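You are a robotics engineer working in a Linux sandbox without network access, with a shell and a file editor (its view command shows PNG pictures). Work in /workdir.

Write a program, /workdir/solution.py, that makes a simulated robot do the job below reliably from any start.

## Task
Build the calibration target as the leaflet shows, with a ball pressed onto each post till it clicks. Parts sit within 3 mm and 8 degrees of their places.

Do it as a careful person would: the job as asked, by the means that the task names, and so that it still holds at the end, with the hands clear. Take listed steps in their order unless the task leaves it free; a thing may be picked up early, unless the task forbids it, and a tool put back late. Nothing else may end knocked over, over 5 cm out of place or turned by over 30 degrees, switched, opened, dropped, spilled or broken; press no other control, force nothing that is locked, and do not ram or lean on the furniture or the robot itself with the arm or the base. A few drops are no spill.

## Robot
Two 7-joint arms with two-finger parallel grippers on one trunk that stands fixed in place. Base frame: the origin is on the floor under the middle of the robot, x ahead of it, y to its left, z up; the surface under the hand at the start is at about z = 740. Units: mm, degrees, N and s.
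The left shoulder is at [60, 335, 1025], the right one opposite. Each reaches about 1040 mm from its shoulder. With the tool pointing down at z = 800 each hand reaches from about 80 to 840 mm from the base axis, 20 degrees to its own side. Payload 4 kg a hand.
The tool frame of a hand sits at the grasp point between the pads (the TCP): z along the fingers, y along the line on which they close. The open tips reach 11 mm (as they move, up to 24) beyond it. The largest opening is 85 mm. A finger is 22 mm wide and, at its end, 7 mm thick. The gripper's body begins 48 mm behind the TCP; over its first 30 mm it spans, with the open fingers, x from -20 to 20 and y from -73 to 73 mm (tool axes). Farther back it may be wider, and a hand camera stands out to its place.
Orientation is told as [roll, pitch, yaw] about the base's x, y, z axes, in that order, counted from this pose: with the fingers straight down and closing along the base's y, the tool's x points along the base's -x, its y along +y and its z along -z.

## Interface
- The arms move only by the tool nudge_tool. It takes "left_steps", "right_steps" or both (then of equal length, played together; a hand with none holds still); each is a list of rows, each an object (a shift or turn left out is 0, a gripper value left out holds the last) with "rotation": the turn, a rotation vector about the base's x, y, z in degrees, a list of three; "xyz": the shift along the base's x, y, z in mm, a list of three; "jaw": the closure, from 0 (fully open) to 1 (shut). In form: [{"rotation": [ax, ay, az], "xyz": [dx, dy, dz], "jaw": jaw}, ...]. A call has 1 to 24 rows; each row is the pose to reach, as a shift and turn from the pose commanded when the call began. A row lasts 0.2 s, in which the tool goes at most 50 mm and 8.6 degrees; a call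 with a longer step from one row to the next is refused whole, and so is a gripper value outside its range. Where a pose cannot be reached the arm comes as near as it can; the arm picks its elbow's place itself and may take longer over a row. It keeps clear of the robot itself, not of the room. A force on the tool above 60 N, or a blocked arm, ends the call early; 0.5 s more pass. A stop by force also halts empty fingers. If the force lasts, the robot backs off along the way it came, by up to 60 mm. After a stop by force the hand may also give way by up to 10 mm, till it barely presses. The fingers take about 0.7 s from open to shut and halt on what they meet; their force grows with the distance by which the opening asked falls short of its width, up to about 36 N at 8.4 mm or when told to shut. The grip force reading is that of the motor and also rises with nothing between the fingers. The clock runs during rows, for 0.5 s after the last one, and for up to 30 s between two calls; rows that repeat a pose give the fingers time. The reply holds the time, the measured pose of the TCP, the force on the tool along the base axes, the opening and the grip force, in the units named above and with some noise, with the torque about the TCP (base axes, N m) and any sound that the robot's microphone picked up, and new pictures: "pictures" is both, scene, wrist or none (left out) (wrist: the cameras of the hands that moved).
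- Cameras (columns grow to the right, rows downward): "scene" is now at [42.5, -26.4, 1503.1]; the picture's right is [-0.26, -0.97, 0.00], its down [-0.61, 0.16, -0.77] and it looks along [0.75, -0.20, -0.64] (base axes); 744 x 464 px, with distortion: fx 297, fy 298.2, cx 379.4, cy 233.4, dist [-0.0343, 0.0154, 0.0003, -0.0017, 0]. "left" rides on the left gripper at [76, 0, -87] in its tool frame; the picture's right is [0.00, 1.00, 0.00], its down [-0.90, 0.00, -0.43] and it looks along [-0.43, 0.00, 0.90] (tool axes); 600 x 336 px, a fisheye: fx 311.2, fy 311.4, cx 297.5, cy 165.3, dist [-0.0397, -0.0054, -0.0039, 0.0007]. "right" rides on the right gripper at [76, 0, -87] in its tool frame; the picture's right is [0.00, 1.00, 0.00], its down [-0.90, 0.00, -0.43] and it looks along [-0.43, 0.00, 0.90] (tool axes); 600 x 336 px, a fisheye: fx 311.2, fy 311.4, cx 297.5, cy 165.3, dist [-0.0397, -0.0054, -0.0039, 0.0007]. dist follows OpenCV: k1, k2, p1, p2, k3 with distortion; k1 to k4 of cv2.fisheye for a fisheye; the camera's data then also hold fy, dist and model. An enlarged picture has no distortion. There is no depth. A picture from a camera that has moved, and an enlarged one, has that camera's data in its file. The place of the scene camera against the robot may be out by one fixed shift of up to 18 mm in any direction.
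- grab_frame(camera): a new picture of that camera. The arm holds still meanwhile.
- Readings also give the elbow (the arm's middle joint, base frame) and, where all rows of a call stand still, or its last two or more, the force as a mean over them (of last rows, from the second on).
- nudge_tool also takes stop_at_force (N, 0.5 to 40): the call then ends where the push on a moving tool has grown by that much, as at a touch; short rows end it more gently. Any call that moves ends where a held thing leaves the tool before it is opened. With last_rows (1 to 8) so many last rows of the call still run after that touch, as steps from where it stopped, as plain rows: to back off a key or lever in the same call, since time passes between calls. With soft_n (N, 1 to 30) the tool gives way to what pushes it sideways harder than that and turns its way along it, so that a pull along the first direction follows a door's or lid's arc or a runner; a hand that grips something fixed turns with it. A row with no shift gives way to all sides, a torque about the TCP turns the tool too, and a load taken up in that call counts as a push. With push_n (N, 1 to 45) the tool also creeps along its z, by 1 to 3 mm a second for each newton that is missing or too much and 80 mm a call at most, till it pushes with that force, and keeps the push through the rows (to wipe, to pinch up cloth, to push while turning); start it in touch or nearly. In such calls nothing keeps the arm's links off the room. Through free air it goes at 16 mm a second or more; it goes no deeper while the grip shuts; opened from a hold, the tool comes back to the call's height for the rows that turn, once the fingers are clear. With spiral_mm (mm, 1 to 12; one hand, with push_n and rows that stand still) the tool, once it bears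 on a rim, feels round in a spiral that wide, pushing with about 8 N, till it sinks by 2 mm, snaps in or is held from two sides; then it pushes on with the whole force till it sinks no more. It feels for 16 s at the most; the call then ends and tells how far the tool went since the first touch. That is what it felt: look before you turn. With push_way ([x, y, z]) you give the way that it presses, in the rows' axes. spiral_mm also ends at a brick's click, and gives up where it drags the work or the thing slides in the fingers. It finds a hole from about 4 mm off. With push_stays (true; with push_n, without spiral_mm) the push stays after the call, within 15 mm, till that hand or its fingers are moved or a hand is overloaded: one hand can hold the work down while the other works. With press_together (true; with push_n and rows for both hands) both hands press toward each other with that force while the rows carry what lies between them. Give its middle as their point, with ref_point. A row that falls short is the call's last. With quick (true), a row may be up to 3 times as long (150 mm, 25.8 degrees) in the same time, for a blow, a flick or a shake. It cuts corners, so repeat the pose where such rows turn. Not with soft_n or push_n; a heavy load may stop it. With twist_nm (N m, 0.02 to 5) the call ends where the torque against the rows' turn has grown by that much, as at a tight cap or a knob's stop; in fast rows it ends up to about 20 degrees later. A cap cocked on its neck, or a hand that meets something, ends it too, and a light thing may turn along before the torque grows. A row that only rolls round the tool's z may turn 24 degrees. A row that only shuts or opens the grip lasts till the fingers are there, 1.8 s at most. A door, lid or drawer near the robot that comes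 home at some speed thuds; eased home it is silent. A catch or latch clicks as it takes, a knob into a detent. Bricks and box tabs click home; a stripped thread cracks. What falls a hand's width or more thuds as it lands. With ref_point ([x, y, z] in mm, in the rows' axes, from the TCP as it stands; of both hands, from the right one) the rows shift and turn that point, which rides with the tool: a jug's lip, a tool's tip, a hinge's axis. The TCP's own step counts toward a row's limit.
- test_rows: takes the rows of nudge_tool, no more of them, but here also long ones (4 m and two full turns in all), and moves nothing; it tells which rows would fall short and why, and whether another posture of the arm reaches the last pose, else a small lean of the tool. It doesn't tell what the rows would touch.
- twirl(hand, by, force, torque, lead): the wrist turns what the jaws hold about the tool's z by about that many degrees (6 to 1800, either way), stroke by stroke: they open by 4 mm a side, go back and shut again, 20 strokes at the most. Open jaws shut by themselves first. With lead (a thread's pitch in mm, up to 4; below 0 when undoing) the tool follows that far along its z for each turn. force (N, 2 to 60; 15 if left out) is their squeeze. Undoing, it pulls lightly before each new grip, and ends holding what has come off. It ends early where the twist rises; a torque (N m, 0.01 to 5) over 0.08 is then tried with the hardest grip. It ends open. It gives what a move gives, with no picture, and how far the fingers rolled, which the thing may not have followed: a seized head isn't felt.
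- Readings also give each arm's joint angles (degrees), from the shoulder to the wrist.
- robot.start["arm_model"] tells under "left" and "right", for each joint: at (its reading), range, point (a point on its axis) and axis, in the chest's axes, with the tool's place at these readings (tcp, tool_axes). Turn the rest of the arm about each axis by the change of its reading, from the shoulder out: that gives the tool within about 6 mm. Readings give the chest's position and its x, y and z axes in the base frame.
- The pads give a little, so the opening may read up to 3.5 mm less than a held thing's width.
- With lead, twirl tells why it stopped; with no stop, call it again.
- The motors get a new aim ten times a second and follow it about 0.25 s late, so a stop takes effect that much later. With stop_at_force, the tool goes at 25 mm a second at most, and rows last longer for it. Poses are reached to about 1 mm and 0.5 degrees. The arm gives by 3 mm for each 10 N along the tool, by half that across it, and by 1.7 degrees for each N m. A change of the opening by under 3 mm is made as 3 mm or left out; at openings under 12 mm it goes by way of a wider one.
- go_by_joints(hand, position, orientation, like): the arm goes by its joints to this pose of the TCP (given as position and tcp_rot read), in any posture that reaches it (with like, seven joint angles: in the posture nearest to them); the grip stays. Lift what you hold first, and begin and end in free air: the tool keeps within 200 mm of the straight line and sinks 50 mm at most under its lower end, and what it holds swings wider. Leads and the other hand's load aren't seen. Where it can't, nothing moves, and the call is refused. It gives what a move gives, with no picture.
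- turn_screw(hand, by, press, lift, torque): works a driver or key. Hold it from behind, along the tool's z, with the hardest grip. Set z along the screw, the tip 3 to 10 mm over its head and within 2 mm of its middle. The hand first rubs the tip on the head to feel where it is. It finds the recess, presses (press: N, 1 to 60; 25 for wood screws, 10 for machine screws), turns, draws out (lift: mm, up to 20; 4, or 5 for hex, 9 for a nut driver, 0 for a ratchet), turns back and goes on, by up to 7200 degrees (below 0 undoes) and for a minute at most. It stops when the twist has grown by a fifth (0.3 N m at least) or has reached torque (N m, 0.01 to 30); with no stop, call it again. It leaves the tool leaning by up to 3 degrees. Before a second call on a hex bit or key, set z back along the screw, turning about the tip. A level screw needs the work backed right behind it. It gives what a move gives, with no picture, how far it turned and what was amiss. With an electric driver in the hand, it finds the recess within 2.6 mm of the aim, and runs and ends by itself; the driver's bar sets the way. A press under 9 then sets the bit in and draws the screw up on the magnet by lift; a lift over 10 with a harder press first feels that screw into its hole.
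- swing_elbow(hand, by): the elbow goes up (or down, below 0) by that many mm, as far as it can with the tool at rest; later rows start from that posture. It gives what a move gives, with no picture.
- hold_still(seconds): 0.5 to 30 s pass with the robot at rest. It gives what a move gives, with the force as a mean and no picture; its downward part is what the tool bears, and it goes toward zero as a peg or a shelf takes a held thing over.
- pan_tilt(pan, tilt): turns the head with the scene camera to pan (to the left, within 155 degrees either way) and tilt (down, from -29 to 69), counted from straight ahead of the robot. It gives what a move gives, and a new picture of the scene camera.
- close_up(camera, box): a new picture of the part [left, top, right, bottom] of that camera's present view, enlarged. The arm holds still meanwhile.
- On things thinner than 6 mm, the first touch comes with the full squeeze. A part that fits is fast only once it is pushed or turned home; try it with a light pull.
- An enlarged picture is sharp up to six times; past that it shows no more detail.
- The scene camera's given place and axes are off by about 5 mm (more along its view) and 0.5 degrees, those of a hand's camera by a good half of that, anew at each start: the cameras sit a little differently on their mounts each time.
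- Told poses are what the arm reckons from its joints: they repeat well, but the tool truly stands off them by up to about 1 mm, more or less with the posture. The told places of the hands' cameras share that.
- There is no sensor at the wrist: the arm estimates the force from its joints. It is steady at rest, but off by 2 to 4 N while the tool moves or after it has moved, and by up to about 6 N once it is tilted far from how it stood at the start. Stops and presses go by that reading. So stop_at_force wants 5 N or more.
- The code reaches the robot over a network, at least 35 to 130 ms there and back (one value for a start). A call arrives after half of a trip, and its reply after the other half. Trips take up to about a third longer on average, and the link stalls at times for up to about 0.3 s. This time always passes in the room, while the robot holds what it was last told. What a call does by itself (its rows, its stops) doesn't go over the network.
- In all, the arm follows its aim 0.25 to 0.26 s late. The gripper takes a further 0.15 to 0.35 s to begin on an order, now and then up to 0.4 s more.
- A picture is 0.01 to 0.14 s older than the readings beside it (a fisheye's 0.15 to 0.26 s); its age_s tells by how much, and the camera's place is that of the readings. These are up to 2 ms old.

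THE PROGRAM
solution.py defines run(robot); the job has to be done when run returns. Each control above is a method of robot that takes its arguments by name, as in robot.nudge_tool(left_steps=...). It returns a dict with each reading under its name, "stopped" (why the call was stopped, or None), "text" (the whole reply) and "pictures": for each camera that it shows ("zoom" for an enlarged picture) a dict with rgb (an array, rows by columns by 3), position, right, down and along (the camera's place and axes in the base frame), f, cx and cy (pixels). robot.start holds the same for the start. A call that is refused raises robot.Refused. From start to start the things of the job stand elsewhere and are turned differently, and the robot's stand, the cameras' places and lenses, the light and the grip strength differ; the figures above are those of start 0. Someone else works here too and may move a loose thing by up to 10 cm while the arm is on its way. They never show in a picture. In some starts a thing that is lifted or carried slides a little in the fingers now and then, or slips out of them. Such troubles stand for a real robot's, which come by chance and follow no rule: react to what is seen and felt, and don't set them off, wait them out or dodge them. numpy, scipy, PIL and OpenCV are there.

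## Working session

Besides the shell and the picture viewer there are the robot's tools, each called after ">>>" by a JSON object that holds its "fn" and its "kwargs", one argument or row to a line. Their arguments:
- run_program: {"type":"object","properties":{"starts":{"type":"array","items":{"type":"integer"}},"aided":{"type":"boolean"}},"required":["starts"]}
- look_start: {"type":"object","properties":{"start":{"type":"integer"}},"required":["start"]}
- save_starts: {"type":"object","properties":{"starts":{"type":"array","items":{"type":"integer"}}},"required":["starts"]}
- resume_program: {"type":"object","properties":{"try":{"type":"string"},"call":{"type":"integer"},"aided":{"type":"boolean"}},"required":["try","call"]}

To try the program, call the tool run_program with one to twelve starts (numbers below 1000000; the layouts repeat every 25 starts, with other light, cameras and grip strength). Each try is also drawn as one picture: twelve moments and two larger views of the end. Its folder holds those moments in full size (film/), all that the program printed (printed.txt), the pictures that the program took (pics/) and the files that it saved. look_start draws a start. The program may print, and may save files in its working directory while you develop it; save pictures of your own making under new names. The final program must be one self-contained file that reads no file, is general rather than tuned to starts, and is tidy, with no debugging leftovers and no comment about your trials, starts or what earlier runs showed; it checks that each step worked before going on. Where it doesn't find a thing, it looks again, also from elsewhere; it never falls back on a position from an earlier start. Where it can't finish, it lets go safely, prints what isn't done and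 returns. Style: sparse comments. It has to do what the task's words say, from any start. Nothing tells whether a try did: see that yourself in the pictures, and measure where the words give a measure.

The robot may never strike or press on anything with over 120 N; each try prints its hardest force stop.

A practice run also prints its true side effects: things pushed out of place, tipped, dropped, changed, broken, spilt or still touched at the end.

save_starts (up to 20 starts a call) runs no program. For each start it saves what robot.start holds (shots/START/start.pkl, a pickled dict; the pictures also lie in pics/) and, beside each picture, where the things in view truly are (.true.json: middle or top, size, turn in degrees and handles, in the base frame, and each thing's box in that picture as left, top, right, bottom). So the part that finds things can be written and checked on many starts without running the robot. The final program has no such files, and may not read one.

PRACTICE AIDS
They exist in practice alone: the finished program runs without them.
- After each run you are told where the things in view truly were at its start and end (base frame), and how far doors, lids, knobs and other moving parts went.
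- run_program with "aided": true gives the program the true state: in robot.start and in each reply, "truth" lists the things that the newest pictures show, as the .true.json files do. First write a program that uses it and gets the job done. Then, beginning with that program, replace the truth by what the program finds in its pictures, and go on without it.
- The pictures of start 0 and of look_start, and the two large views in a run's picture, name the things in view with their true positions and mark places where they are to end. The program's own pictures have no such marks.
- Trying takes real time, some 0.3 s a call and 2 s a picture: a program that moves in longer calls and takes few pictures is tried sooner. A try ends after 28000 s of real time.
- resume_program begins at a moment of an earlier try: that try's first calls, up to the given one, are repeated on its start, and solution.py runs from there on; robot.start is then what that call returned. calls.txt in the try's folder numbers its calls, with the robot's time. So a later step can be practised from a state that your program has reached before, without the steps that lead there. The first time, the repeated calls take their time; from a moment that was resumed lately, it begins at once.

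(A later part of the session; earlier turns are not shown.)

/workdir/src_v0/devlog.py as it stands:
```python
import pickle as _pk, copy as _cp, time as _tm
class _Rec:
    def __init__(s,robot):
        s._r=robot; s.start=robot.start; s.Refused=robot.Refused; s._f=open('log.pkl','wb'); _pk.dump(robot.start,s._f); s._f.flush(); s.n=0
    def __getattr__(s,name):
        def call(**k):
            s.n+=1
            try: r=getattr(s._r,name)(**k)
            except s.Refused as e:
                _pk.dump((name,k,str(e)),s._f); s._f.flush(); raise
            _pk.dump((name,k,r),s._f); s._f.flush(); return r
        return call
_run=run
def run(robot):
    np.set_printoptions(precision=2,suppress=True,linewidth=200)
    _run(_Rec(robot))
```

```bash
cd /workdir && cat src/10_base.py src/20_shapes.py src/devlog.py
```

```text
"""Builds the calibration target: tile, four posts, then a ball pressed onto each post."""
import collections
import functools
import itertools

import cv2
import numpy as np
from scipy.spatial import ConvexHull
from scipy.spatial.transform import Rotation

# ---------------------------------------------------------------- geometry

X, Y, Z = np.eye(3)
DOWN = np.diag([-1.0, 1.0, -1.0])
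HANDS = ("left", "right")


class Trouble(Exception):
    """A step did not work."""


class Lost(Trouble):
    """A part was not found anywhere."""


def unit(v):
    return v / (np.linalg.norm(v, axis=-1, keepdims=True) + 1e-12)


def turn(vector):
    return Rotation.from_rotvec(np.array(vector, float), degrees=True).as_matrix()


def turn_of(R):
    return Rotation.from_matrix(R).as_rotvec(degrees=True)


def angle(a, b):
    return np.degrees(np.arccos(np.clip(np.sum(unit(a) * unit(b), -1), -1, 1)))


def swing(a, b):
    """The shortest rotation that takes direction a to b."""
    axis = np.cross(a, b)
    return turn(unit(axis if np.linalg.norm(axis) > 1e-9 else np.cross(a, [0.6, 0.8, 0])) * angle(a, b))


def wrap(degrees, period=360.0):
    return (degrees + period / 2) % period - period / 2


def pose(p=(0, 0, 0), R=None):
    p, R = np.asarray(p, float), np.eye(3) if R is None else R
    T = np.zeros(np.broadcast_shapes(p.shape[:-1], R.shape[:-2]) + (4, 4))
    T[..., :3, :3], T[..., :3, 3], T[..., 3, 3] = R, p, 1
    return T


def inv(T):
    return np.linalg.inv(T)


def place(T, points):
    return np.asarray(points) @ np.swapaxes(T[..., :3, :3], -1, -2) + (T[..., None, :3, 3] if T.ndim > 2 else T[:3, 3])


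def shifted(T, d):
    return pose(T[..., :3, 3] + d, T[..., :3, :3])


def heading(T):
    return np.degrees(np.arctan2(T[1, 0], T[0, 0]))


def tilt(T):
    return angle(T[..., :3, 2], Z)


def twist(A, B):
    """The angle of the turn between two poses."""
    return np.degrees(np.arccos(np.clip((np.sum(A[..., :3, :3] * B[..., :3, :3], (-1, -2)) - 1) / 2, -1, 1)))


def turned(T, angles):
    return [T @ pose(R=turn(Z * a)) for a in angles]


def leaning(tilts, step):
    """Upright, and tipped by these angles in all directions about a level y axis."""
    return [np.eye(3)] + [turn(Z * way) @ turn(Y * t) for t in tilts for way in range(0, 360, step)]


def ngon(n, inradius, first=0.0):
    a = np.radians(first + 360.0 * np.arange(n) / n)
    return inradius / np.cos(np.pi / n) * np.c_[np.cos(a), np.sin(a)]


def disc(radius, n=24):
    return ngon(n, radius * (1 + np.cos(np.pi / n)) / 2)


def rectangle(length, width):
    return np.array([[1, 1], [-1, 1], [-1, -1], [1, -1]]) * [length / 2, width / 2]


def grown(outline, by):
    """A convex, anticlockwise outline with its sides moved outward."""
    along = unit(np.roll(outline, -1, 0) - outline)
    a = np.c_[along[:, 1], -along[:, 0]]
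    b = np.roll(a, 1, 0)
    return outline + by * (a + b) / (1 + np.sum(a * b, 1))[:, None]


def at_height(outline, z):
    return np.c_[outline, np.full(len(outline), z)]


def corners(low, high):
    return np.array([[x, y, z] for x in (low[0], high[0]) for y in (low[1], high[1]) for z in (low[2], high[2])], float)


# ---------------------------------------------------------------- shapes of the things

TABLE, WOOD = 740.0, np.array([156.0, 135, 104])
PLATE_SIZE, PLATE_HEIGHT = (176.0, 120.0), 22.0
SOCKET_DEPTH, POCKET_DEPTH = 12.0, 6.0
FOOT_HEIGHT, SHAFT_RADIUS, PIN_RADIUS, PIN_LENGTH = 15.0, 7.0, 3.0, 8.0
TILE_OUTLINE = np.array([[22.0, 22], [-22, 22], [-22, -10], [-10, -22], [22, -22]])
TILE_HEIGHT, SQUARE = 18.0, 9.0
BLACK_SQUARES = SQUARE * (np.array([[1, 3], [3, 3], [0, 2], [2, 2], [1, 1], [3, 1], [2, 0]]) - 1.5)
BALL_RADIUS, BALL_FLAT, BALL_HOLE = 14.0, 12.0, 3.2
BOARD_SIZE, BOARD_HEIGHT = 220.0, 9.0
RIM = 1.0
BOARDS = ("post board", "ball board")
# Length, outline of the foot, its symmetry in degrees and the socket's place on the plate.
POSTS = {
    "blue": (90.0, disc(10.0), 15.0, (62.0, 36.0)),
    "green": (74.0, ngon(3, 7.0), 120.0, (-62.0, 36.0)),
    "yellow": (58.0, ngon(6, 9.24), 60.0, (62.0, -36.0)),
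    "red": (42.0, ngon(4, 8.0, 45), 90.0, (-62.0, -36.0)),
}


def strokes(starts, ends, spacing):
    """Points along line segments, with the index of their segment."""
    counts = np.maximum(1, np.round(np.linalg.norm(ends - starts, axis=1) / spacing)).astype(int)
    index = np.repeat(np.arange(len(starts)), counts)
    share = np.concatenate([(np.arange(n) + 0.5) / n for n in counts])
    return starts[index] + share[:, None] * (ends - starts)[index], index


class Solid:
    """A convex body."""

    def __init__(self, points, spacing=None):
        hull = ConvexHull(points)
        self.points, self.middle = points, points.mean(0)
        self.planes = np.unique(hull.equations.round(6), axis=0)
        if spacing:
            normal = hull.equations[:, :3]
            rows = [(*np.delete(hull.simplices[i], k), i, j) for i, near in enumerate(hull.neighbors)
                    for k, j in enumerate(near) if i < j and normal[i] @ normal[j] < 0.9999]
            a, b, i, j = np.array(rows).T
            self.samples, k = strokes(points[a], points[b], spacing)
            self.along = unit(points[b] - points[a])[k]
            self.faces = np.stack([normal[i][k], normal[j][k]])

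    def crossed(self, eye, points):
        """Where the rays from eye (0) through the points (1) enter the body; inf if they miss."""
        slope = (points - eye) @ self.planes[:, :3].T
        t = -(self.planes[:, :3] @ eye + self.planes[:, 3]) / np.where(np.abs(slope) < 1e-9, 1e-9, slope)
        enter = np.where(slope < -1e-9, t, 0).max(1)
        return np.where(enter < np.where(slope < -1e-9, np.inf, t).min(1), enter, np.inf)


def prism(outline, low, high, spacing=None, bevel_low=0.0, bevel_high=0.0):
    rings = [at_height(outline, low + bevel_low), at_height(outline, high - bevel_high)]
    rings += [at_height(grown(outline, -b), z) for b, z in ((bevel_low, low), (bevel_high, high)) if b]
    return Solid(np.vstack(rings), spacing)


# Kinds of edge: any step in colour, the outline of a coloured body, the first step beyond a plain face, dark to light.
PLAIN, COLOURED, FACE, DARK = range(4)


def drawn(outline, z, spacing, kind, hole=False):
    """Edge samples round a level outline: points, tangents, ways outward and kinds."""
    ring = at_height(outline, z)
    points, k = strokes(ring, np.roll(ring, -1, 0), spacing)
    along = unit(np.roll(ring, -1, 0) - ring)[k]
    return points, along, np.cross(along, Z) * (-1 if hole else 1), np.full(len(points), kind)


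def joined(parts):
    return tuple(np.concatenate(column) for column in zip(*parts))


class Shape:
    """A thing made of convex solids, with lines on its top face."""

    def __init__(self, name, solids, cover, lines=None, coloured=0, middle=None):
        self.name, self.solids, self.cover, self.lines, self.coloured = name, solids, cover, lines, coloured
        self.points = np.vstack([s.points for s in cover])
        self.body = np.vstack([s.points for s in solids or cover])
        self.middle = (self.points.min(0) + self.points.max(0)) / 2 if middle is None else middle

    def edges(self, eye):
        found = [self.lines] if self.lines and eye[2] > self.lines[0][0, 2] else []
        for n, solid in enumerate(self.solids):
            facing = np.sum(solid.faces * (eye - solid.samples), -1) > 0
            outline = facing[0] != facing[1]
            keep = outline | (facing.all(0) & (np.sum(solid.faces[0] * solid.faces[1], -1) < 0.8))
            points, along, outline = solid.samples[keep], solid.along[keep], outline[keep]
            seen = np.ones(len(points), bool)
            for m, other in enumerate(self.solids):
                if m != n:
                    t = other.crossed(eye, points)
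                    seen &= t > 1 - 1e-4
                    outline &= np.isinf(t) | (m >= self.coloured)
            kind = np.where(outline & (n < self.coloured), COLOURED, PLAIN)
            found.append((points[seen], along[seen], unit(points - solid.middle)[seen], kind[seen]))
        return joined(found)


class BallShape(Shape):
    """Its origin is the sphere's centre; the flat and the hole face along -z."""

    def __init__(self):
        levels = np.linspace(-BALL_FLAT, BALL_RADIUS - 0.3, 7)
        skin = np.vstack([at_height(ngon(10, np.sqrt(BALL_RADIUS ** 2 - z * z)), z) for z in levels])
        super().__init__("ball", [], [Solid(skin)], middle=np.zeros(3))

    def edges(self, eye):
        radius = BALL_RADIUS - 0.04
        near = radius / np.linalg.norm(eye)
        out = unit(at_height(disc(1, 90), 0)) @ swing(Z, eye).T
        points = radius * (near * unit(eye) + np.sqrt(1 - near ** 2) * out)
        keep = points[:, 2] > -BALL_FLAT
        return points[keep], np.cross(out, unit(eye))[keep], out[keep], np.full(keep.sum(), PLAIN)


def post_shape(name):
    length, foot = POSTS[name][:2]
    top = length - PIN_LENGTH
    solids = [prism(foot, 0, FOOT_HEIGHT, 0.8, bevel_low=0.7),
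              prism(disc(SHAFT_RADIUS), FOOT_HEIGHT, top, 1.5, bevel_high=1.0),
              prism(disc(PIN_RADIUS, 16), top, length, 1.0, bevel_high=1.0)]
    cover = [prism(grown(foot if len(foot) < 8 else ngon(10, 10.0), 0.4), 0, FOOT_HEIGHT + 0.4),
             prism(ngon(10, SHAFT_RADIUS + 0.3), FOOT_HEIGHT, top + 0.4), prism(ngon(8, PIN_RADIUS + 0.3), top, length + 0.4)]
    return Shape(name, solids, cover, coloured=2, middle=Z * length / 2)


def tile_shape():
    squares = [drawn(rectangle(SQUARE, SQUARE) + c, TILE_HEIGHT, 2.25, DARK) for c in BLACK_SQUARES]
    return Shape("tile", [prism(TILE_OUTLINE, 0, TILE_HEIGHT, 3.0)],
                 [prism(grown(TILE_OUTLINE, 0.4), 0, TILE_HEIGHT + 0.4)], joined(squares))


def plate_shape():
    """Its origin is the middle of its top face."""
    lines = [drawn(grown(rectangle(*PLATE_SIZE), -0.8), 0, 4.0, FACE), drawn(grown(TILE_OUTLINE, RIM), 0, 2.5, FACE, True)]
    lines += [drawn(grown(foot, RIM) + socket, 0, 1.5, FACE, True) for _, foot, _, socket in POSTS.values()]
    return Shape("plate", [], [prism(rectangle(*PLATE_SIZE), -PLATE_HEIGHT, 0)], joined(lines))


def board_shape(name, radii, height, spots):
    """A board with a label, and with rings or pegs on it."""
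    slab = prism(rectangle(BOARD_SIZE, BOARD_SIZE), 0, BOARD_HEIGHT, 8.0)
    lines = [drawn(rectangle(92, 10) - [0, 101], BOARD_HEIGHT, 5.0, DARK, True)]
    lines += [drawn(disc(r, 16) + spot, BOARD_HEIGHT + height, 7.0, PLAIN) for r, spot in zip(radii, spots) if r > 5]
    bumps = [prism(ngon(12, r) + spot, 0, BOARD_HEIGHT + height) for r, spot in zip(radii, spots)]
    return Shape(name, [slab], [slab] + bumps, joined(lines))


def leaflet_shape(half=210.0, back=145.0, high=266.5, stand=192.0):
    """Its origin is under the middle of its lower edge; it leans back along y, on a stand."""
    card = np.array([[-half, 0, 2], [half, 0, 2], [half, back, high], [-half, back, high]])
    points, k = strokes(card, np.roll(card, -1, 0), 8.0)
    lines = points, unit(np.roll(card, -1, 0) - card)[k], np.array([Z, -X, -Z, X])[k], np.full(len(k), DARK)
    return Shape("leaflet", [], [Solid(np.vstack([card, corners([-half, 0, 0], [half, stand, 1])]))], lines)


def pads_shape(half=42.5, tip=11.5, rounding=6.0, rubber=1.3, length=37.5, side=11.0):
    """The edges of the open finger pads that the hand's camera sees, in the tool's frame turned upward."""
    heel, straight = tip - length, tip - rounding - 1
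    x, z = np.array([side, tip]) + rounding * (unit(np.array([87.0 + tip, 76 - side])) - 1)
    edges = [([-side, half, heel + 1], [-side, half, straight], -Y), ([-4, half, tip], [4, half, tip], -Y),
             ([x, half + 0.7, z], [x, half + 7, z], Z), ([side, half + rubber, heel + 1], [side, half + rubber, straight], Y),
             ([side, half + 2, heel], [side, half + 7, heel], Z), ([-side, half + 0.3, heel], [-side, half + 3, heel], -Z)]
    a, b, out = (np.vstack([np.array(column) * [1, s, 1] @ DOWN for s in (1, -1)]) for column in zip(*edges))
    points, k = strokes(a, b, 0.6)
    return Shape("pads", [], [Solid(points)], (points, unit(b - a)[k], out[k], np.full(len(points), DARK)))


SHAPES = {s.name: s for s in [plate_shape(), tile_shape(), BallShape(), pads_shape(), *map(post_shape, POSTS),
                              board_shape("post board", (15.5, 19, 16.5, 16), 8.0, rectangle(100, 95) + [0, 2.5]),
                              board_shape("ball board", (3, 3, 3, 3), 6.0, rectangle(60, 95) + [-40, 2.5]), leaflet_shape()]}




import pickle as _pk, time as _tm
_N=[0,None,_tm.time()]
def show(T): return f"{T[:3,3].round(1)} yaw {heading(T):.1f} tilt {tilt(T):.1f}"
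def att(T): return f"{lean_of(T):.0f}/{lean_and_yaw(T[:3,:3])[1]:.0f}"
def rel(arm,T):
    a=arm.pose; g=inv(a)@T; m=arm.part.shape.middle
    return f"{(place(g,m)-place(arm.held,m)).round(1)}{turn_of(g[:3,:3]@arm.held[:3,:3].T).round(1)}"
def note(*a):
    s=' '.join(map(str,(_N[0],*a))).replace('np.float64','').replace('np.float32','')
    if _N[1]: _N[1].write(s+'\n'); _N[1].flush()
    else: print(s)
class _Rec:
    def __init__(s,robot):
        s._r=robot; s.start=robot.start; s.Refused=robot.Refused; s._f=open('log.pkl','wb'); _pk.dump(robot.start,s._f); s._f.flush()
    def __getattr__(s,name):
        def call(**k):
            _N[0]+=1
            try: r=getattr(s._r,name)(**k)
            except s.Refused as e:
                _pk.dump((name,k,str(e)),s._f); s._f.flush(); raise
            q=dict(r)
            if q.get('pictures'): q['pictures']={c:{a:b for a,b in p.items() if a!='rgb'} for c,p in r['pictures'].items()}
            _pk.dump((name,k,q),s._f); s._f.flush(); return r
        return call
_run=run
def run(robot):
    np.set_printoptions(precision=2,suppress=True,linewidth=200,legacy='1.25')
    _N[1]=open('notes.txt','w')
    _run(_Rec(robot))
    note('real',round(_tm.time()-_N[2]),'cpu',round(_tm.process_time()))
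```

```bash
cd /workdir && cat src/30_vision.py
```

```text
# ---------------------------------------------------------------- fitting shapes to pictures

def spread(image, radius):
    return cv2.dilate(image, cv2.getStructuringElement(cv2.MORPH_ELLIPSE, (2 * int(round(radius)) + 1,) * 2))


def colour_share(name, rgb):
    """How surely, from 0 to 1, these colours are those of that post."""
    r, g, b = np.moveaxis(np.log(np.maximum(rgb, 0) + 8), -1, 0)
    if name == "red":
        excess = (r - np.maximum(g, b) - 0.55) / 0.3
    elif name == "green":
        excess = (g - np.maximum(r, b) - 0.15) / 0.25
    elif name == "blue":
        excess = np.minimum((b - r - 0.45) / 0.3, (b - g - 0.15) / 0.2)
    else:
        excess = np.minimum((g - b - 0.85) / 0.35, np.minimum(0.75 - (r - g), r - g + 0.15) / 0.15)
    return np.clip(excess, 0, 1)


class View:
    """A picture without distortion, the camera's pose and the solids that may hide things in it."""

    def __init__(self, picture, T):
        self.rgb = cv2.GaussianBlur(picture["rgb"].astype(np.float32), (0, 0), 0.7)
        self.f, self.centre = picture["f"], np.array([picture["cx"], picture["cy"]]) - 0.5
        self.T, self.screens, self.memory = T, [], {}

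    @property
    def eye(self):
        return self.T[:3, 3]

    @property
    def aim(self):
        """The point of the table in the middle of the picture."""
        return self.on_level(np.array(self.rgb.shape[1::-1]) / 2, TABLE)

    def project(self, points):
        q = (points - self.eye) @ self.T[:3, :3]
        return q[..., :2] / np.maximum(q[..., 2:], 1e-3) * self.f + self.centre

    def scale(self, point):
        """Pixels to the millimetre there."""
        return self.f / max((point - self.eye) @ self.T[:3, 2], 1.0)

    def rays(self, pixels):
        flat = (np.asarray(pixels, float) - self.centre) / self.f
        return unit(np.concatenate([flat, np.ones_like(flat[..., :1])], -1) @ self.T[:3, :3].T)

    def on_level(self, pixels, z):
        rays = self.rays(pixels)
        return self.eye + rays * (z - self.eye[2]) / np.minimum(rays[..., 2:], -1e-3)

    def inside(self, pixels, margin=2):
        return np.all((pixels > margin) & (pixels < np.array(self.rgb.shape[1::-1]) - 1 - margin), -1)

    def sample(self, pixels, image=None):
        return cv2.remap(self.rgb if image is None else image, pixels.astype(np.float32), None,
                         cv2.INTER_LINEAR, borderMode=cv2.BORDER_REPLICATE)

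    def edginess(self, shrink):
        """For six directions, how clearly the shrunken picture has an edge across it."""
        if shrink not in self.memory:
            image = cv2.resize(self.rgb, None, fx=shrink, fy=shrink, interpolation=cv2.INTER_AREA)
            slope = np.stack(np.gradient(image, axis=(1, 0)), -1) / (np.linalg.norm(image, axis=-1) + 40)[..., None, None]
            size = [np.linalg.norm(slope @ np.float32([np.cos(a), np.sin(a)]), axis=-1) for a in np.arange(6) * np.pi / 6]
            clear = [np.maximum(size[k] - size[k - 3], 0) for k in range(6)]
            self.memory[shrink] = [cv2.GaussianBlur(cv2.dilate(c / (c + 0.03), np.ones((3, 3))), (0, 0), 1.0) for c in clear]
        return self.memory[shrink]

    def hidden(self, points):
        hidden = np.zeros(len(points), bool)
        for solid, T in self.screens:
            back = inv(T)
            hidden |= solid.crossed(place(back, self.eye), place(back, points)) < 1
        return hidden

    def silhouette(self, solids, T, mask=None):
        mask = np.zeros(self.rgb.shape[:2], np.uint8) if mask is None else mask
        for solid in solids:
            pixels = np.clip(self.project(place(T, solid.points)), -2e4, 2e4)
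            cv2.fillConvexPoly(mask, cv2.convexHull(np.round(pixels * 8).astype(np.int32)), 1, shift=3)
        return mask


class Marks:
    """The steps in colour that lie across a shape's edges, within reach (mm) of where a pose puts them."""

    def __init__(self, view, shape, T, reach):
        points, along, out, kind = shape.edges(place(inv(T), view.eye))
        world = place(T, points)
        keep = view.inside(view.project(world), 3) & ~view.hidden(world)
        self.view, self.points, self.kind = view, points[keep], kind[keep]
        self.scale = view.scale(place(T, shape.middle))
        self.count = len(self.points)
        if not self.count:
            return
        self.pixels = view.project(world[keep])
        step = view.project(place(T, self.points + 0.1 * along[keep])) - self.pixels
        self.weight = np.clip(np.linalg.norm(step, axis=1) / (0.1 * self.scale), 0.2, 1)
        tangent = unit(step)
        outward = view.project(place(T, self.points + 0.1 * out[keep])) - self.pixels
        self.normal = tangent[:, ::-1] * [1, -1]
        self.normal *= np.where(np.sum(self.normal * outward, 1) < 0, -1, 1)[:, None]
        self.offsets, self.strength = self.search(shape, tangent, int(np.ceil(max(reach * self.scale, 2.5))))

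    def search(self, shape, tangent, span):
        pad = int(max(4, 1.2 * self.scale))
        steps = np.arange(-span - pad - 2, span + pad + 3)
        line = self.pixels[:, None] + steps[None, :, None] * self.normal[:, None]
        lanes = [self.view.sample(line + k * tangent[:, None]) for k in (-1.5, 0, 1.5)]
        profile = sum(lanes) / 3
        slope = np.gradient(profile, axis=1)
        size = np.linalg.norm(slope, axis=-1)
        contrast = size / (np.linalg.norm(profile, axis=-1) + 40)
        askew = np.linalg.norm(lanes[2] - lanes[0], axis=-1) / (3 * size + 1e-6)
        strength = contrast ** 2 / (contrast ** 2 + 0.012 ** 2) / (1 + (askew / 0.45) ** 4)
        kind = self.kind[:, None]
        if shape.coloured:
            share = colour_share(shape.name, profile)
            within, beyond = np.max([np.roll(share, k, 1) for k in (3, pad)], 0), np.roll(share, -3, 1)
            strength *= np.where(kind == COLOURED, (0.5 + 0.5 * within) * (1 - 0.6 * beyond), 1)
        before = np.max([np.roll(contrast, k, 1) for k in range(3, pad + 1)], 0)
        strength *= np.where(kind == FACE, 1 - 0.8 * before ** 2 / (before ** 2 + 0.018 ** 2), 1)
        strength *= np.where(kind == DARK, np.clip(slope.sum(-1) / (size + 1e-6), 0, 1) * np.clip(contrast / 0.08, 0, 1), 1)
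        left, right = np.roll(size, 1, 1), np.roll(size, -1, 1)
        strength *= (size >= left) & (size > right) & (np.abs(steps) <= span)
        exact = steps + np.clip((right - left) / (2 * np.maximum(2 * size - left - right, 1e-6)), -0.5, 0.5)
        best = np.argsort(-strength * np.exp(-0.3 * (steps / span) ** 2), 1)[:, :4]
        return np.take_along_axis(exact, best, 1), np.take_along_axis(strength, best, 1)

    def match(self, T, width):
        """For each edge point: how far (mm) the likeliest step lies, and how much that counts."""
        moved = np.sum((self.view.project(place(T, self.points)) - self.pixels) * self.normal, 1)
        miss = (self.offsets - moved[:, None]) / self.scale
        vote = self.strength / (1 + (miss / max(width, 0.8 / self.scale)) ** 2) ** 2
        best = vote.argmax(1)[:, None]
        return np.take_along_axis(miss, best, 1)[:, 0], np.take_along_axis(vote, best, 1)[:, 0]

    def slopes(self, T, pivot):
        """How the edge points move across their edges for a shift (mm) and a turn about pivot (degrees)."""
        world = place(T, self.points)
        q = (world - self.view.eye) @ self.view.T[:3, :3]
        across = np.c_[self.normal, -np.sum(self.normal * q[:, :2], 1) / q[:, 2]] * self.view.f / q[:, 2:] / self.scale
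        across = across @ self.view.T[:3, :3].T
        return np.c_[across, np.radians(np.cross(world - pivot, across))]


def fit(views, shape, T, slack, reaches=(4.0, 2.0, 1.0, 0.5), axes=None, pivot=None):
    """Moves a shape onto its edges in the views. Gives its pose, the share of edge found and the number of edge points.

    slack tells how far it may shift along (mm) and turn about (degrees) the axes.
    """
    start, pivot = T, shape.middle if pivot is None else pivot
    both = np.kron(np.eye(2), np.eye(3) if axes is None else axes)
    prior = both @ np.diag(1 / np.square(slack)) @ both.T
    for reach in reaches:
        marks = [m for m in (Marks(view, shape, T, reach) for view in views) if m.count]
        for width in (0.7, 0.55, 0.4, 0.3, 0.3):
            centre = place(T, pivot)
            gone = np.r_[centre - place(start, pivot), turn_of(T[:3, :3] @ start[:3, :3].T)]
            H, g = prior.copy(), -prior @ gone
            for m in marks:
                miss, vote = m.match(T, width * reach)
                J = m.slopes(T, centre)
                weight = vote * m.weight * np.where(m.kind == PLAIN, 0.4, 1) / (0.3 + 0.5 / m.scale) ** 2
                H += J.T @ (J * weight[:, None])
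                g += J.T @ (weight * miss)
            step = np.linalg.solve(H, g)
            T = pose(centre + step[:3], turn(step[3:])) @ shifted(T, -centre)
    return (T, *agreement(views, shape, T))


def votes(view, shape, T, radius, count):
    """The likeliest shifts of a shape across the line of sight by up to radius (mm), as pairs of a score and a pose."""
    marks = Marks(view, shape, T, 0.5)
    if not marks.count:
        return [(0.0, T)]
    shrink = min(1.0, round(1.3 / marks.scale, 2))
    span = int(radius * marks.scale * shrink) + 1
    total = np.zeros((2 * span + 1, 2 * span + 1), np.float32)
    sector = np.round(np.arctan2(marks.normal[:, 1], marks.normal[:, 0]) * 6 / np.pi).astype(int) % 6
    for k in np.unique(sector):
        response = np.pad(view.edginess(shrink)[k], span + 1)
        for u, v in np.round(marks.pixels[sector == k] * shrink).astype(int):
            total += response[v + 1:v + 2 * span + 2, u + 1:u + 2 * span + 2]
    return [(total[v, u] / marks.count, shifted(T, view.T[:3, :2] @ [u - span, v - span] / (shrink * marks.scale)))
            for u, v in peaks(total, 2, count)]


def peaks(image, radius, count):
    """The pixels of the highest peaks."""
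    found = np.argwhere((image == spread(image, radius)) & (image > image.min()))
    return found[np.argsort(-image[tuple(found.T)])[:count], ::-1]


def slides(view, shape, T, radius, count=3):
    return [T for _, T in votes(view, shape, T, radius, count)] or [T]


def lowered(view, shape, T, z):
    """The pose moved along the line of sight till its origin is at that height."""
    ray = place(T, shape.middle) - view.eye
    return shifted(T, ray * (z - T[2, 3]) / ray[2])


def level_slides(view, shape, T, radius, count=3):
    return [lowered(view, shape, moved, T[2, 3]) for moved in slides(view, shape, T, radius, count)]


def best_fit(views, shape, starts, slack, **options):
    return max((fit(views, shape, T, slack, **options) for T in starts), key=lambda found: found[1])


def agreement(views, shape, T):
    found = total = count = 0
    for m in (Marks(view, shape, T, 0.8) for view in views):
        if m.count:
            weight = m.weight * np.where(m.kind == PLAIN, 0.4, 1)
            found += weight @ m.match(T, max(0.45, 1.3 / m.scale))[1]
            total, count = total + weight.sum(), count + m.count
    return found / max(total, 1e-6), count
```

```bash
cd /workdir && cat src/40_arm.py
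```

```text
# ---------------------------------------------------------------- the robot

CAMERA_MOUNT = pose([76.0, 0, -87], turn(Y * -25.5) @ turn(Z * 90))
FULL_OPENING, GAP, PINCH = 85.0, 7.5, 4.2


def tip_depth(opening):
    """How far the fingertips reach beyond the TCP."""
    return 11 + np.sqrt(57.15 ** 2 - (opening / 2 - 5.5) ** 2) - 43.5


def finger_solids(opening):
    half, tip = opening / 2, tip_depth(opening)
    pad = corners([-11, half, tip - 38], [11, half + 7.5, tip])
    back = np.vstack([corners([-8, half + 7, tip - 16], [8, half + 8, tip - 15]), corners([-14, half + 2, tip - 46], [14, half + 15, tip - 36])])
    links = np.vstack([corners([-14, half + 8, tip - 52], [14, half + 30, tip - 36]), corners([-20, half + 4, tip - 52], [20, half + 14, tip - 38]),
                       corners([-20, 8, -100], [20, 68, -78])])
    return [Solid(points * [1, side, 1]) for side in (1, -1) for points in (pad, back, links)]


BODY_SOLIDS = [Solid(corners([-20, -20, -80], [20, 20, -48])), prism(disc(39, 12), -142, -78), prism(disc(47, 12), -355, -142),
               Solid(corners([-56, -19, -132], [-30, 19, -86])), Solid(corners([30, -47, -186], [84, 47, -137])),
               Solid(place(CAMERA_MOUNT, corners([-14, -14, -27], [14, 14, 1])))]


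def skin(solids, spacing):
    """Points on the surfaces of solids."""
    points = []
    for solid in solids:
        for a, b, c in solid.points[ConvexHull(solid.points).simplices]:
            n = int(max(np.linalg.norm([b - a, c - a, c - b], axis=1)) / spacing) + 1
            points += [a + (i * (b - a) + j * (c - a)) / n for i in range(n + 1) for j in range(n + 1 - i)]
    points = np.vstack([s.points for s in solids] + [np.array(points)])
    count = sum(len(s.points) for s in solids)
    first = np.unique(np.round(points[count:] / spacing), axis=0, return_index=True)[1]
    return np.vstack([points[:count], points[count:][first]])


BODY_SKIN = skin(BODY_SOLIDS, 14.0)


@functools.cache
def hand_skin(opening):
    """Points on the pads, which reach farther as they close, and on the rest of the hand."""
    fingers = finger_solids(opening)
    pads = skin(fingers[0::3], 5.0) + Z * (tip_depth(max(opening - 12, 0)) - tip_depth(opening))
    return pads, np.vstack([skin(fingers[1::3] + fingers[2::3], 11.0), BODY_SKIN])


def lean_and_yaw(R):
    lean = swing(-Z, R[:, 2])
    return turn_of(lean), heading(lean.T @ R @ DOWN)


def between(A, B, extra_yaw=0.0, step=40.0, step_turn=7.0):
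    """Tool poses from A (left out) to B."""
    (lean_a, yaw_a), (lean_b, yaw_b) = lean_and_yaw(A[:3, :3]), lean_and_yaw(B[:3, :3])
    way, lean, yaw = B[:3, 3] - A[:3, 3], lean_b - lean_a, wrap(yaw_b - yaw_a) + extra_yaw
    n = int(max(np.linalg.norm(way) / step, (np.linalg.norm(lean) + abs(yaw)) / step_turn)) + 1
    s = np.arange(1, n + 1)[:, None] / n
    return pose(A[:3, 3] + s * way, turn(lean_a + s * lean) @ turn((yaw_a + s * yaw) * Z) @ DOWN)


def pixel_box(lens, points, T):
    """The box round these points in a picture of that fisheye at pose T, kept inside the picture."""
    q = place(inv(T), points)
    radius = np.hypot(q[:, 0], q[:, 1])
    ray = np.arctan2(radius, q[:, 2])
    bent = ray * (1 + lens["dist"][0] * ray ** 2 + lens["dist"][1] * ray ** 4)
    pixels = q[:, :2] * (bent / (radius + 1e-9))[:, None] * lens["f"] + [lens["cx"], lens["cy"]]
    size = np.array(lens["rgb"].shape[1::-1])
    half = np.clip(np.ptp(pixels, axis=0).max() / 2, 25, size.min() / 2 - 1)
    middle = np.clip((pixels.min(0) + pixels.max(0)) / 2, half + 0.5, size - half - 0.5)
    return np.r_[middle - half, middle + half].tolist()


def told_pose(picture):
    axes = np.array([picture["right"], picture["down"], picture["along"]]).T
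    return pose(picture["position"], Rotation.from_matrix(axes).as_matrix())


class Link:
    """The robot's controls, its latest readings and what it has heard."""

    def __init__(self, robot):
        self.robot, self.readings, self.heard = robot, dict(robot.start), ""

    def __call__(self, control, **arguments):
        try:
            reply = getattr(self.robot, control)(**arguments)
        except self.robot.Refused as refusal:
            raise Trouble(f"{control} was refused: {refusal}")
        self.readings.update(reply)
        self.heard += f" {reply.get('heard', '')}"
        return reply


class Arm:
    UPPER, FORE, WRIST = 420.8, 314.3, 309.5
    SWIVELS = (20.0, 0.0, 45.0)

    def __init__(self, link, name):
        self.link, self.name, self.side = link, name, 1 if name == "left" else -1
        self.lens = link.robot.start["pictures"][name]
        self.shoulder = np.add(link.readings["chest position"], link.robot.start["arm_model"][name]["point"][1])
        self.mount, self.gains, self.still = CAMERA_MOUNT, np.ones(3), True
        self.part, self.grip, self.held, self.unreached = None, None, None, []
        self.rest = pose([300, 570 * self.side, 1060], turn(X * -18 * self.side) @ turn(Z * 75 * self.side) @ DOWN)

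    def reading(self, what):
        return np.array(self.link.readings[f"{self.name}_{what}"], float)

    @property
    def pose(self):
        return pose(self.reading("position"), Rotation.from_euler("xyz", self.reading("tcp_rot"), degrees=True).as_matrix() @ DOWN)

    @property
    def opening(self):
        return float(self.reading("gripper_width"))

    @property
    def twisted(self):
        """Whether the shoulder has turned over, which leaves its first joint little room."""
        return self.reading("joint angles")[1] < 0

    def joints(self, T, swivel):
        """Joint angles for tool poses with the elbow swung outward from the top, and the elbow's height."""
        R = T[..., :3, :3] @ np.diag([-1.0, -1, 1])
        wrist = T[..., :3, 3] - self.WRIST * R[..., 2] - self.shoulder
        span = np.linalg.norm(wrist, axis=-1, keepdims=True)
        line = wrist / span
        up = unit(Z - line * line[..., 2:])
        aside = np.cos(np.radians(swivel)) * up + np.sin(np.radians(swivel)) * self.side * np.cross(up, line)
        spread = np.clip((self.UPPER ** 2 + span ** 2 - self.FORE ** 2) / (2 * self.UPPER * span), -1, 0.99999)
        upper = spread * line + np.sqrt(1 - spread ** 2) * aside
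        fore = unit(wrist - self.UPPER * upper)
        hinge = unit(np.cross(upper, fore))
        level = unit(np.cross(Z, upper))
        M = np.stack([np.cross(hinge, fore), hinge, fore], -2) @ R
        q = np.degrees(np.stack([
            -np.arctan2(upper[..., 1], upper[..., 0]), np.arccos(upper[..., 2]),
            np.arctan2(np.sum(np.cross(level, hinge) * upper, -1), np.sum(level * hinge, -1)),
            np.arccos(np.clip((span[..., 0] ** 2 - self.UPPER ** 2 - self.FORE ** 2) / (2 * self.UPPER * self.FORE), -1, 1)),
            np.arctan2(M[..., 1, 2], M[..., 0, 2]), np.arccos(np.clip(M[..., 2, 2], -1, 1)),
            np.arctan2(M[..., 2, 1], -M[..., 2, 0])], -1))
        q[..., 0::2] *= self.side
        return q, self.shoulder[2] + self.UPPER * upper[..., 2]

    def roll(self, T):
        return self.joints(T, self.SWIVELS[0])[0][..., 6]

    def margins(self, T, swivel, roll=True):
        q = self.joints(T, swivel)[0]
        room = [q[..., 3] - 15, 143 - q[..., 3], 116 - q[..., 5], q[..., 5] - 10, 170 - np.abs(q[..., 4])]
        wrist = (T[..., :3, 3] - self.WRIST * T[..., :3, 2]) * [1, 1, 0]
        room += [(np.linalg.norm(wrist - body * [1, -1, 0], axis=-1) - 200) / 4 for body in (self.shoulder, 0 * Z)]
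        return np.min(room + ([165 - np.abs(q[..., 6])] if roll else []), 0)

    def ease(self, T, roll=True):
        """Degrees left to the nearest joint limit at these tool poses."""
        return np.max([self.margins(T, s, roll) - abs(s - self.SWIVELS[0]) / 5 for s in self.SWIVELS], 0)

    def posture(self, T):
        return self.joints(T, max(self.SWIVELS, key=lambda s: min(self.margins(T, s), 25) - abs(s - self.SWIVELS[0]) / 5))

    def drawn_in(self, T, by):
        """The pose moved toward the shoulder by that much, or by more if it is out of reach."""
        wrist = T[:3, 3] - self.WRIST * T[:3, 2] - self.shoulder
        out = np.hypot(wrist[0], wrist[1])
        most = np.sqrt(max((self.UPPER + self.FORE - 8) ** 2 - wrist[2] ** 2, 0))
        return shifted(T, -wrist * [1, 1, 0] / out * max(min(by, out - 380), out - most, 0))

    def path(self, start, stations, step):
        """Tool poses from start through the stations, turning the way round that the last joint allows."""
        roll, poses = self.reading("joint angles")[6], []
        for goal in stations:
            if poses and np.allclose(start, goal, atol=0.01):
                continue
            options = []
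            for extra in (0, 360, -360):
                way = between(start, goal, extra, step, step / 40 * 4 + 3)
                rolls = np.unwrap(self.roll(np.r_[[start], way]), period=360)
                end = rolls[-1] - rolls[0] + roll + wrap(rolls[0] - roll)
                options.append((abs(end - self.posture(goal)[0][6]), way, end))
            _, way, roll = min(options, key=lambda option: option[0])
            poses.append(way)
            start = goal
        return np.concatenate(poses)

    def follow(self, poses, **options):
        """Runs through the poses, a row each. Tells whether it was stopped."""
        base = self.pose
        for first in range(0, len(poses), 24):
            chunk = poses[first:first + 24]
            rows = [{"xyz": (T[:3, 3] - base[:3, 3]).tolist(), "rotation": turn_of(T[:3, :3] @ base[:3, :3].T).tolist()} for T in chunk]
            stopped = self.link("nudge_tool", **{self.name + "_steps": rows}, **options)["stopped"]
            base, self.still = chunk[-1], False
            if "left the tool" in str(stopped):
                self.settle()
            self.check_hold()
            if stopped or not self.is_at(base, 4.0, 2.0):
                break
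        return bool(stopped)

    def move(self, goal, step=40.0):
        for _ in range(3):
            if self.follow(between(self.pose, goal, step=step)):
                raise Trouble(f"the {self.name} hand was stopped")
            if self.is_at(goal, 2.0):
                return

    def feel(self, goal, step, force):
        """Goes gently toward a pose. Tells whether it met something."""
        return self.follow(between(self.pose, goal, step=step), stop_at_force=force)

    def rise(self, by):
        self.move(shifted(self.pose, Z * by), step=12.0)

    def press(self, force, rows=6, **options):
        self.follow([self.pose] * rows, push_n=force, push_way=[0, 0, -1], **options)

    def check_hold(self):
        if self.part and self.opening < self.grip.width - PINCH + 1.5:
            raise Trouble(f"the {self.release().name} part slipped out of the {self.name} hand")

    def release(self):
        part, self.part = self.part, None
        self.set_opening(self.grip.width + 2 * GAP)
        return part

    def is_at(self, T, distance=3.0, degrees=1.5):
        now = self.pose
        return np.linalg.norm(now[:3, 3] - T[:3, 3]) < distance and twist(now, T) < degrees

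    def jump(self, goal):
        """Goes to a pose in free air by the joints, into the preferred posture."""
        angles = Rotation.from_matrix(goal[:3, :3] @ DOWN).as_euler("xyz", degrees=True)
        self.link("go_by_joints", hand=self.name, position=goal[:3, 3].tolist(), orientation=angles.tolist(),
                  like=self.posture(goal)[0].tolist())
        self.still = False

    def raise_elbow(self):
        low = self.posture(self.pose)[1] - self.reading("elbow")[2]
        if low > 50:
            self.link("swing_elbow", hand=self.name, by=float(low))

    def set_opening(self, opening):
        if abs(opening - self.opening) > 2:
            self.link("nudge_tool", **{self.name + "_steps": [{"jaw": float(np.clip(1 - opening / FULL_OPENING, 0, 1))}]})
            self.still = False

    def settle(self):
        if not self.still:
            self.link("hold_still", seconds=0.5)
            self.still = True
            self.check_hold()

    def look(self, points):
        """An enlarged picture of these points by the hand's camera."""
        self.settle()
        T = self.pose @ self.mount
        picture = self.link("close_up", camera=self.name, box=pixel_box(self.lens, points, T))["pictures"]["zoom"]
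        view = View(picture, T)
        view.rgb *= self.gains
        view.screens = [(solid, self.pose) for solid in finger_solids(max(self.opening - 1, 0)) + BODY_SOLIDS[:2]]
        return view

    def look_round(self, point, radius):
        across = swing(Z, place(self.pose, self.mount[:3, 3]) - point)[:, :2]
        return self.look(point + disc(radius, 8) @ across.T)

    def calibrate(self):
        """Finds the camera's place on the hand from the open pads. Gives the share of edge found and that place."""
        views = [self.look(place(self.pose, corners([-14, y - 10, -28], [14, y + 10, 14]))) for y in (46, -46)]
        for view in views:
            view.T, view.screens = CAMERA_MOUNT, []
        pads, upward = SHAPES["pads"], pose(R=DOWN)
        starts = [shifted(slides(view, pads, upward, 14, 1)[0], view.T[:3, 2] * depth) for view in views for depth in (-4, 0, 4)]
        T, share, _ = best_fit(views, pads, starts, [9, 9, 9, 0.3, 0.3, 0.3], reaches=(6, 3, 1.5, 0.7, 0.4), pivot=DOWN @ CAMERA_MOUNT[:3, 3])
        return share, inv(T @ upward) @ CAMERA_MOUNT
```

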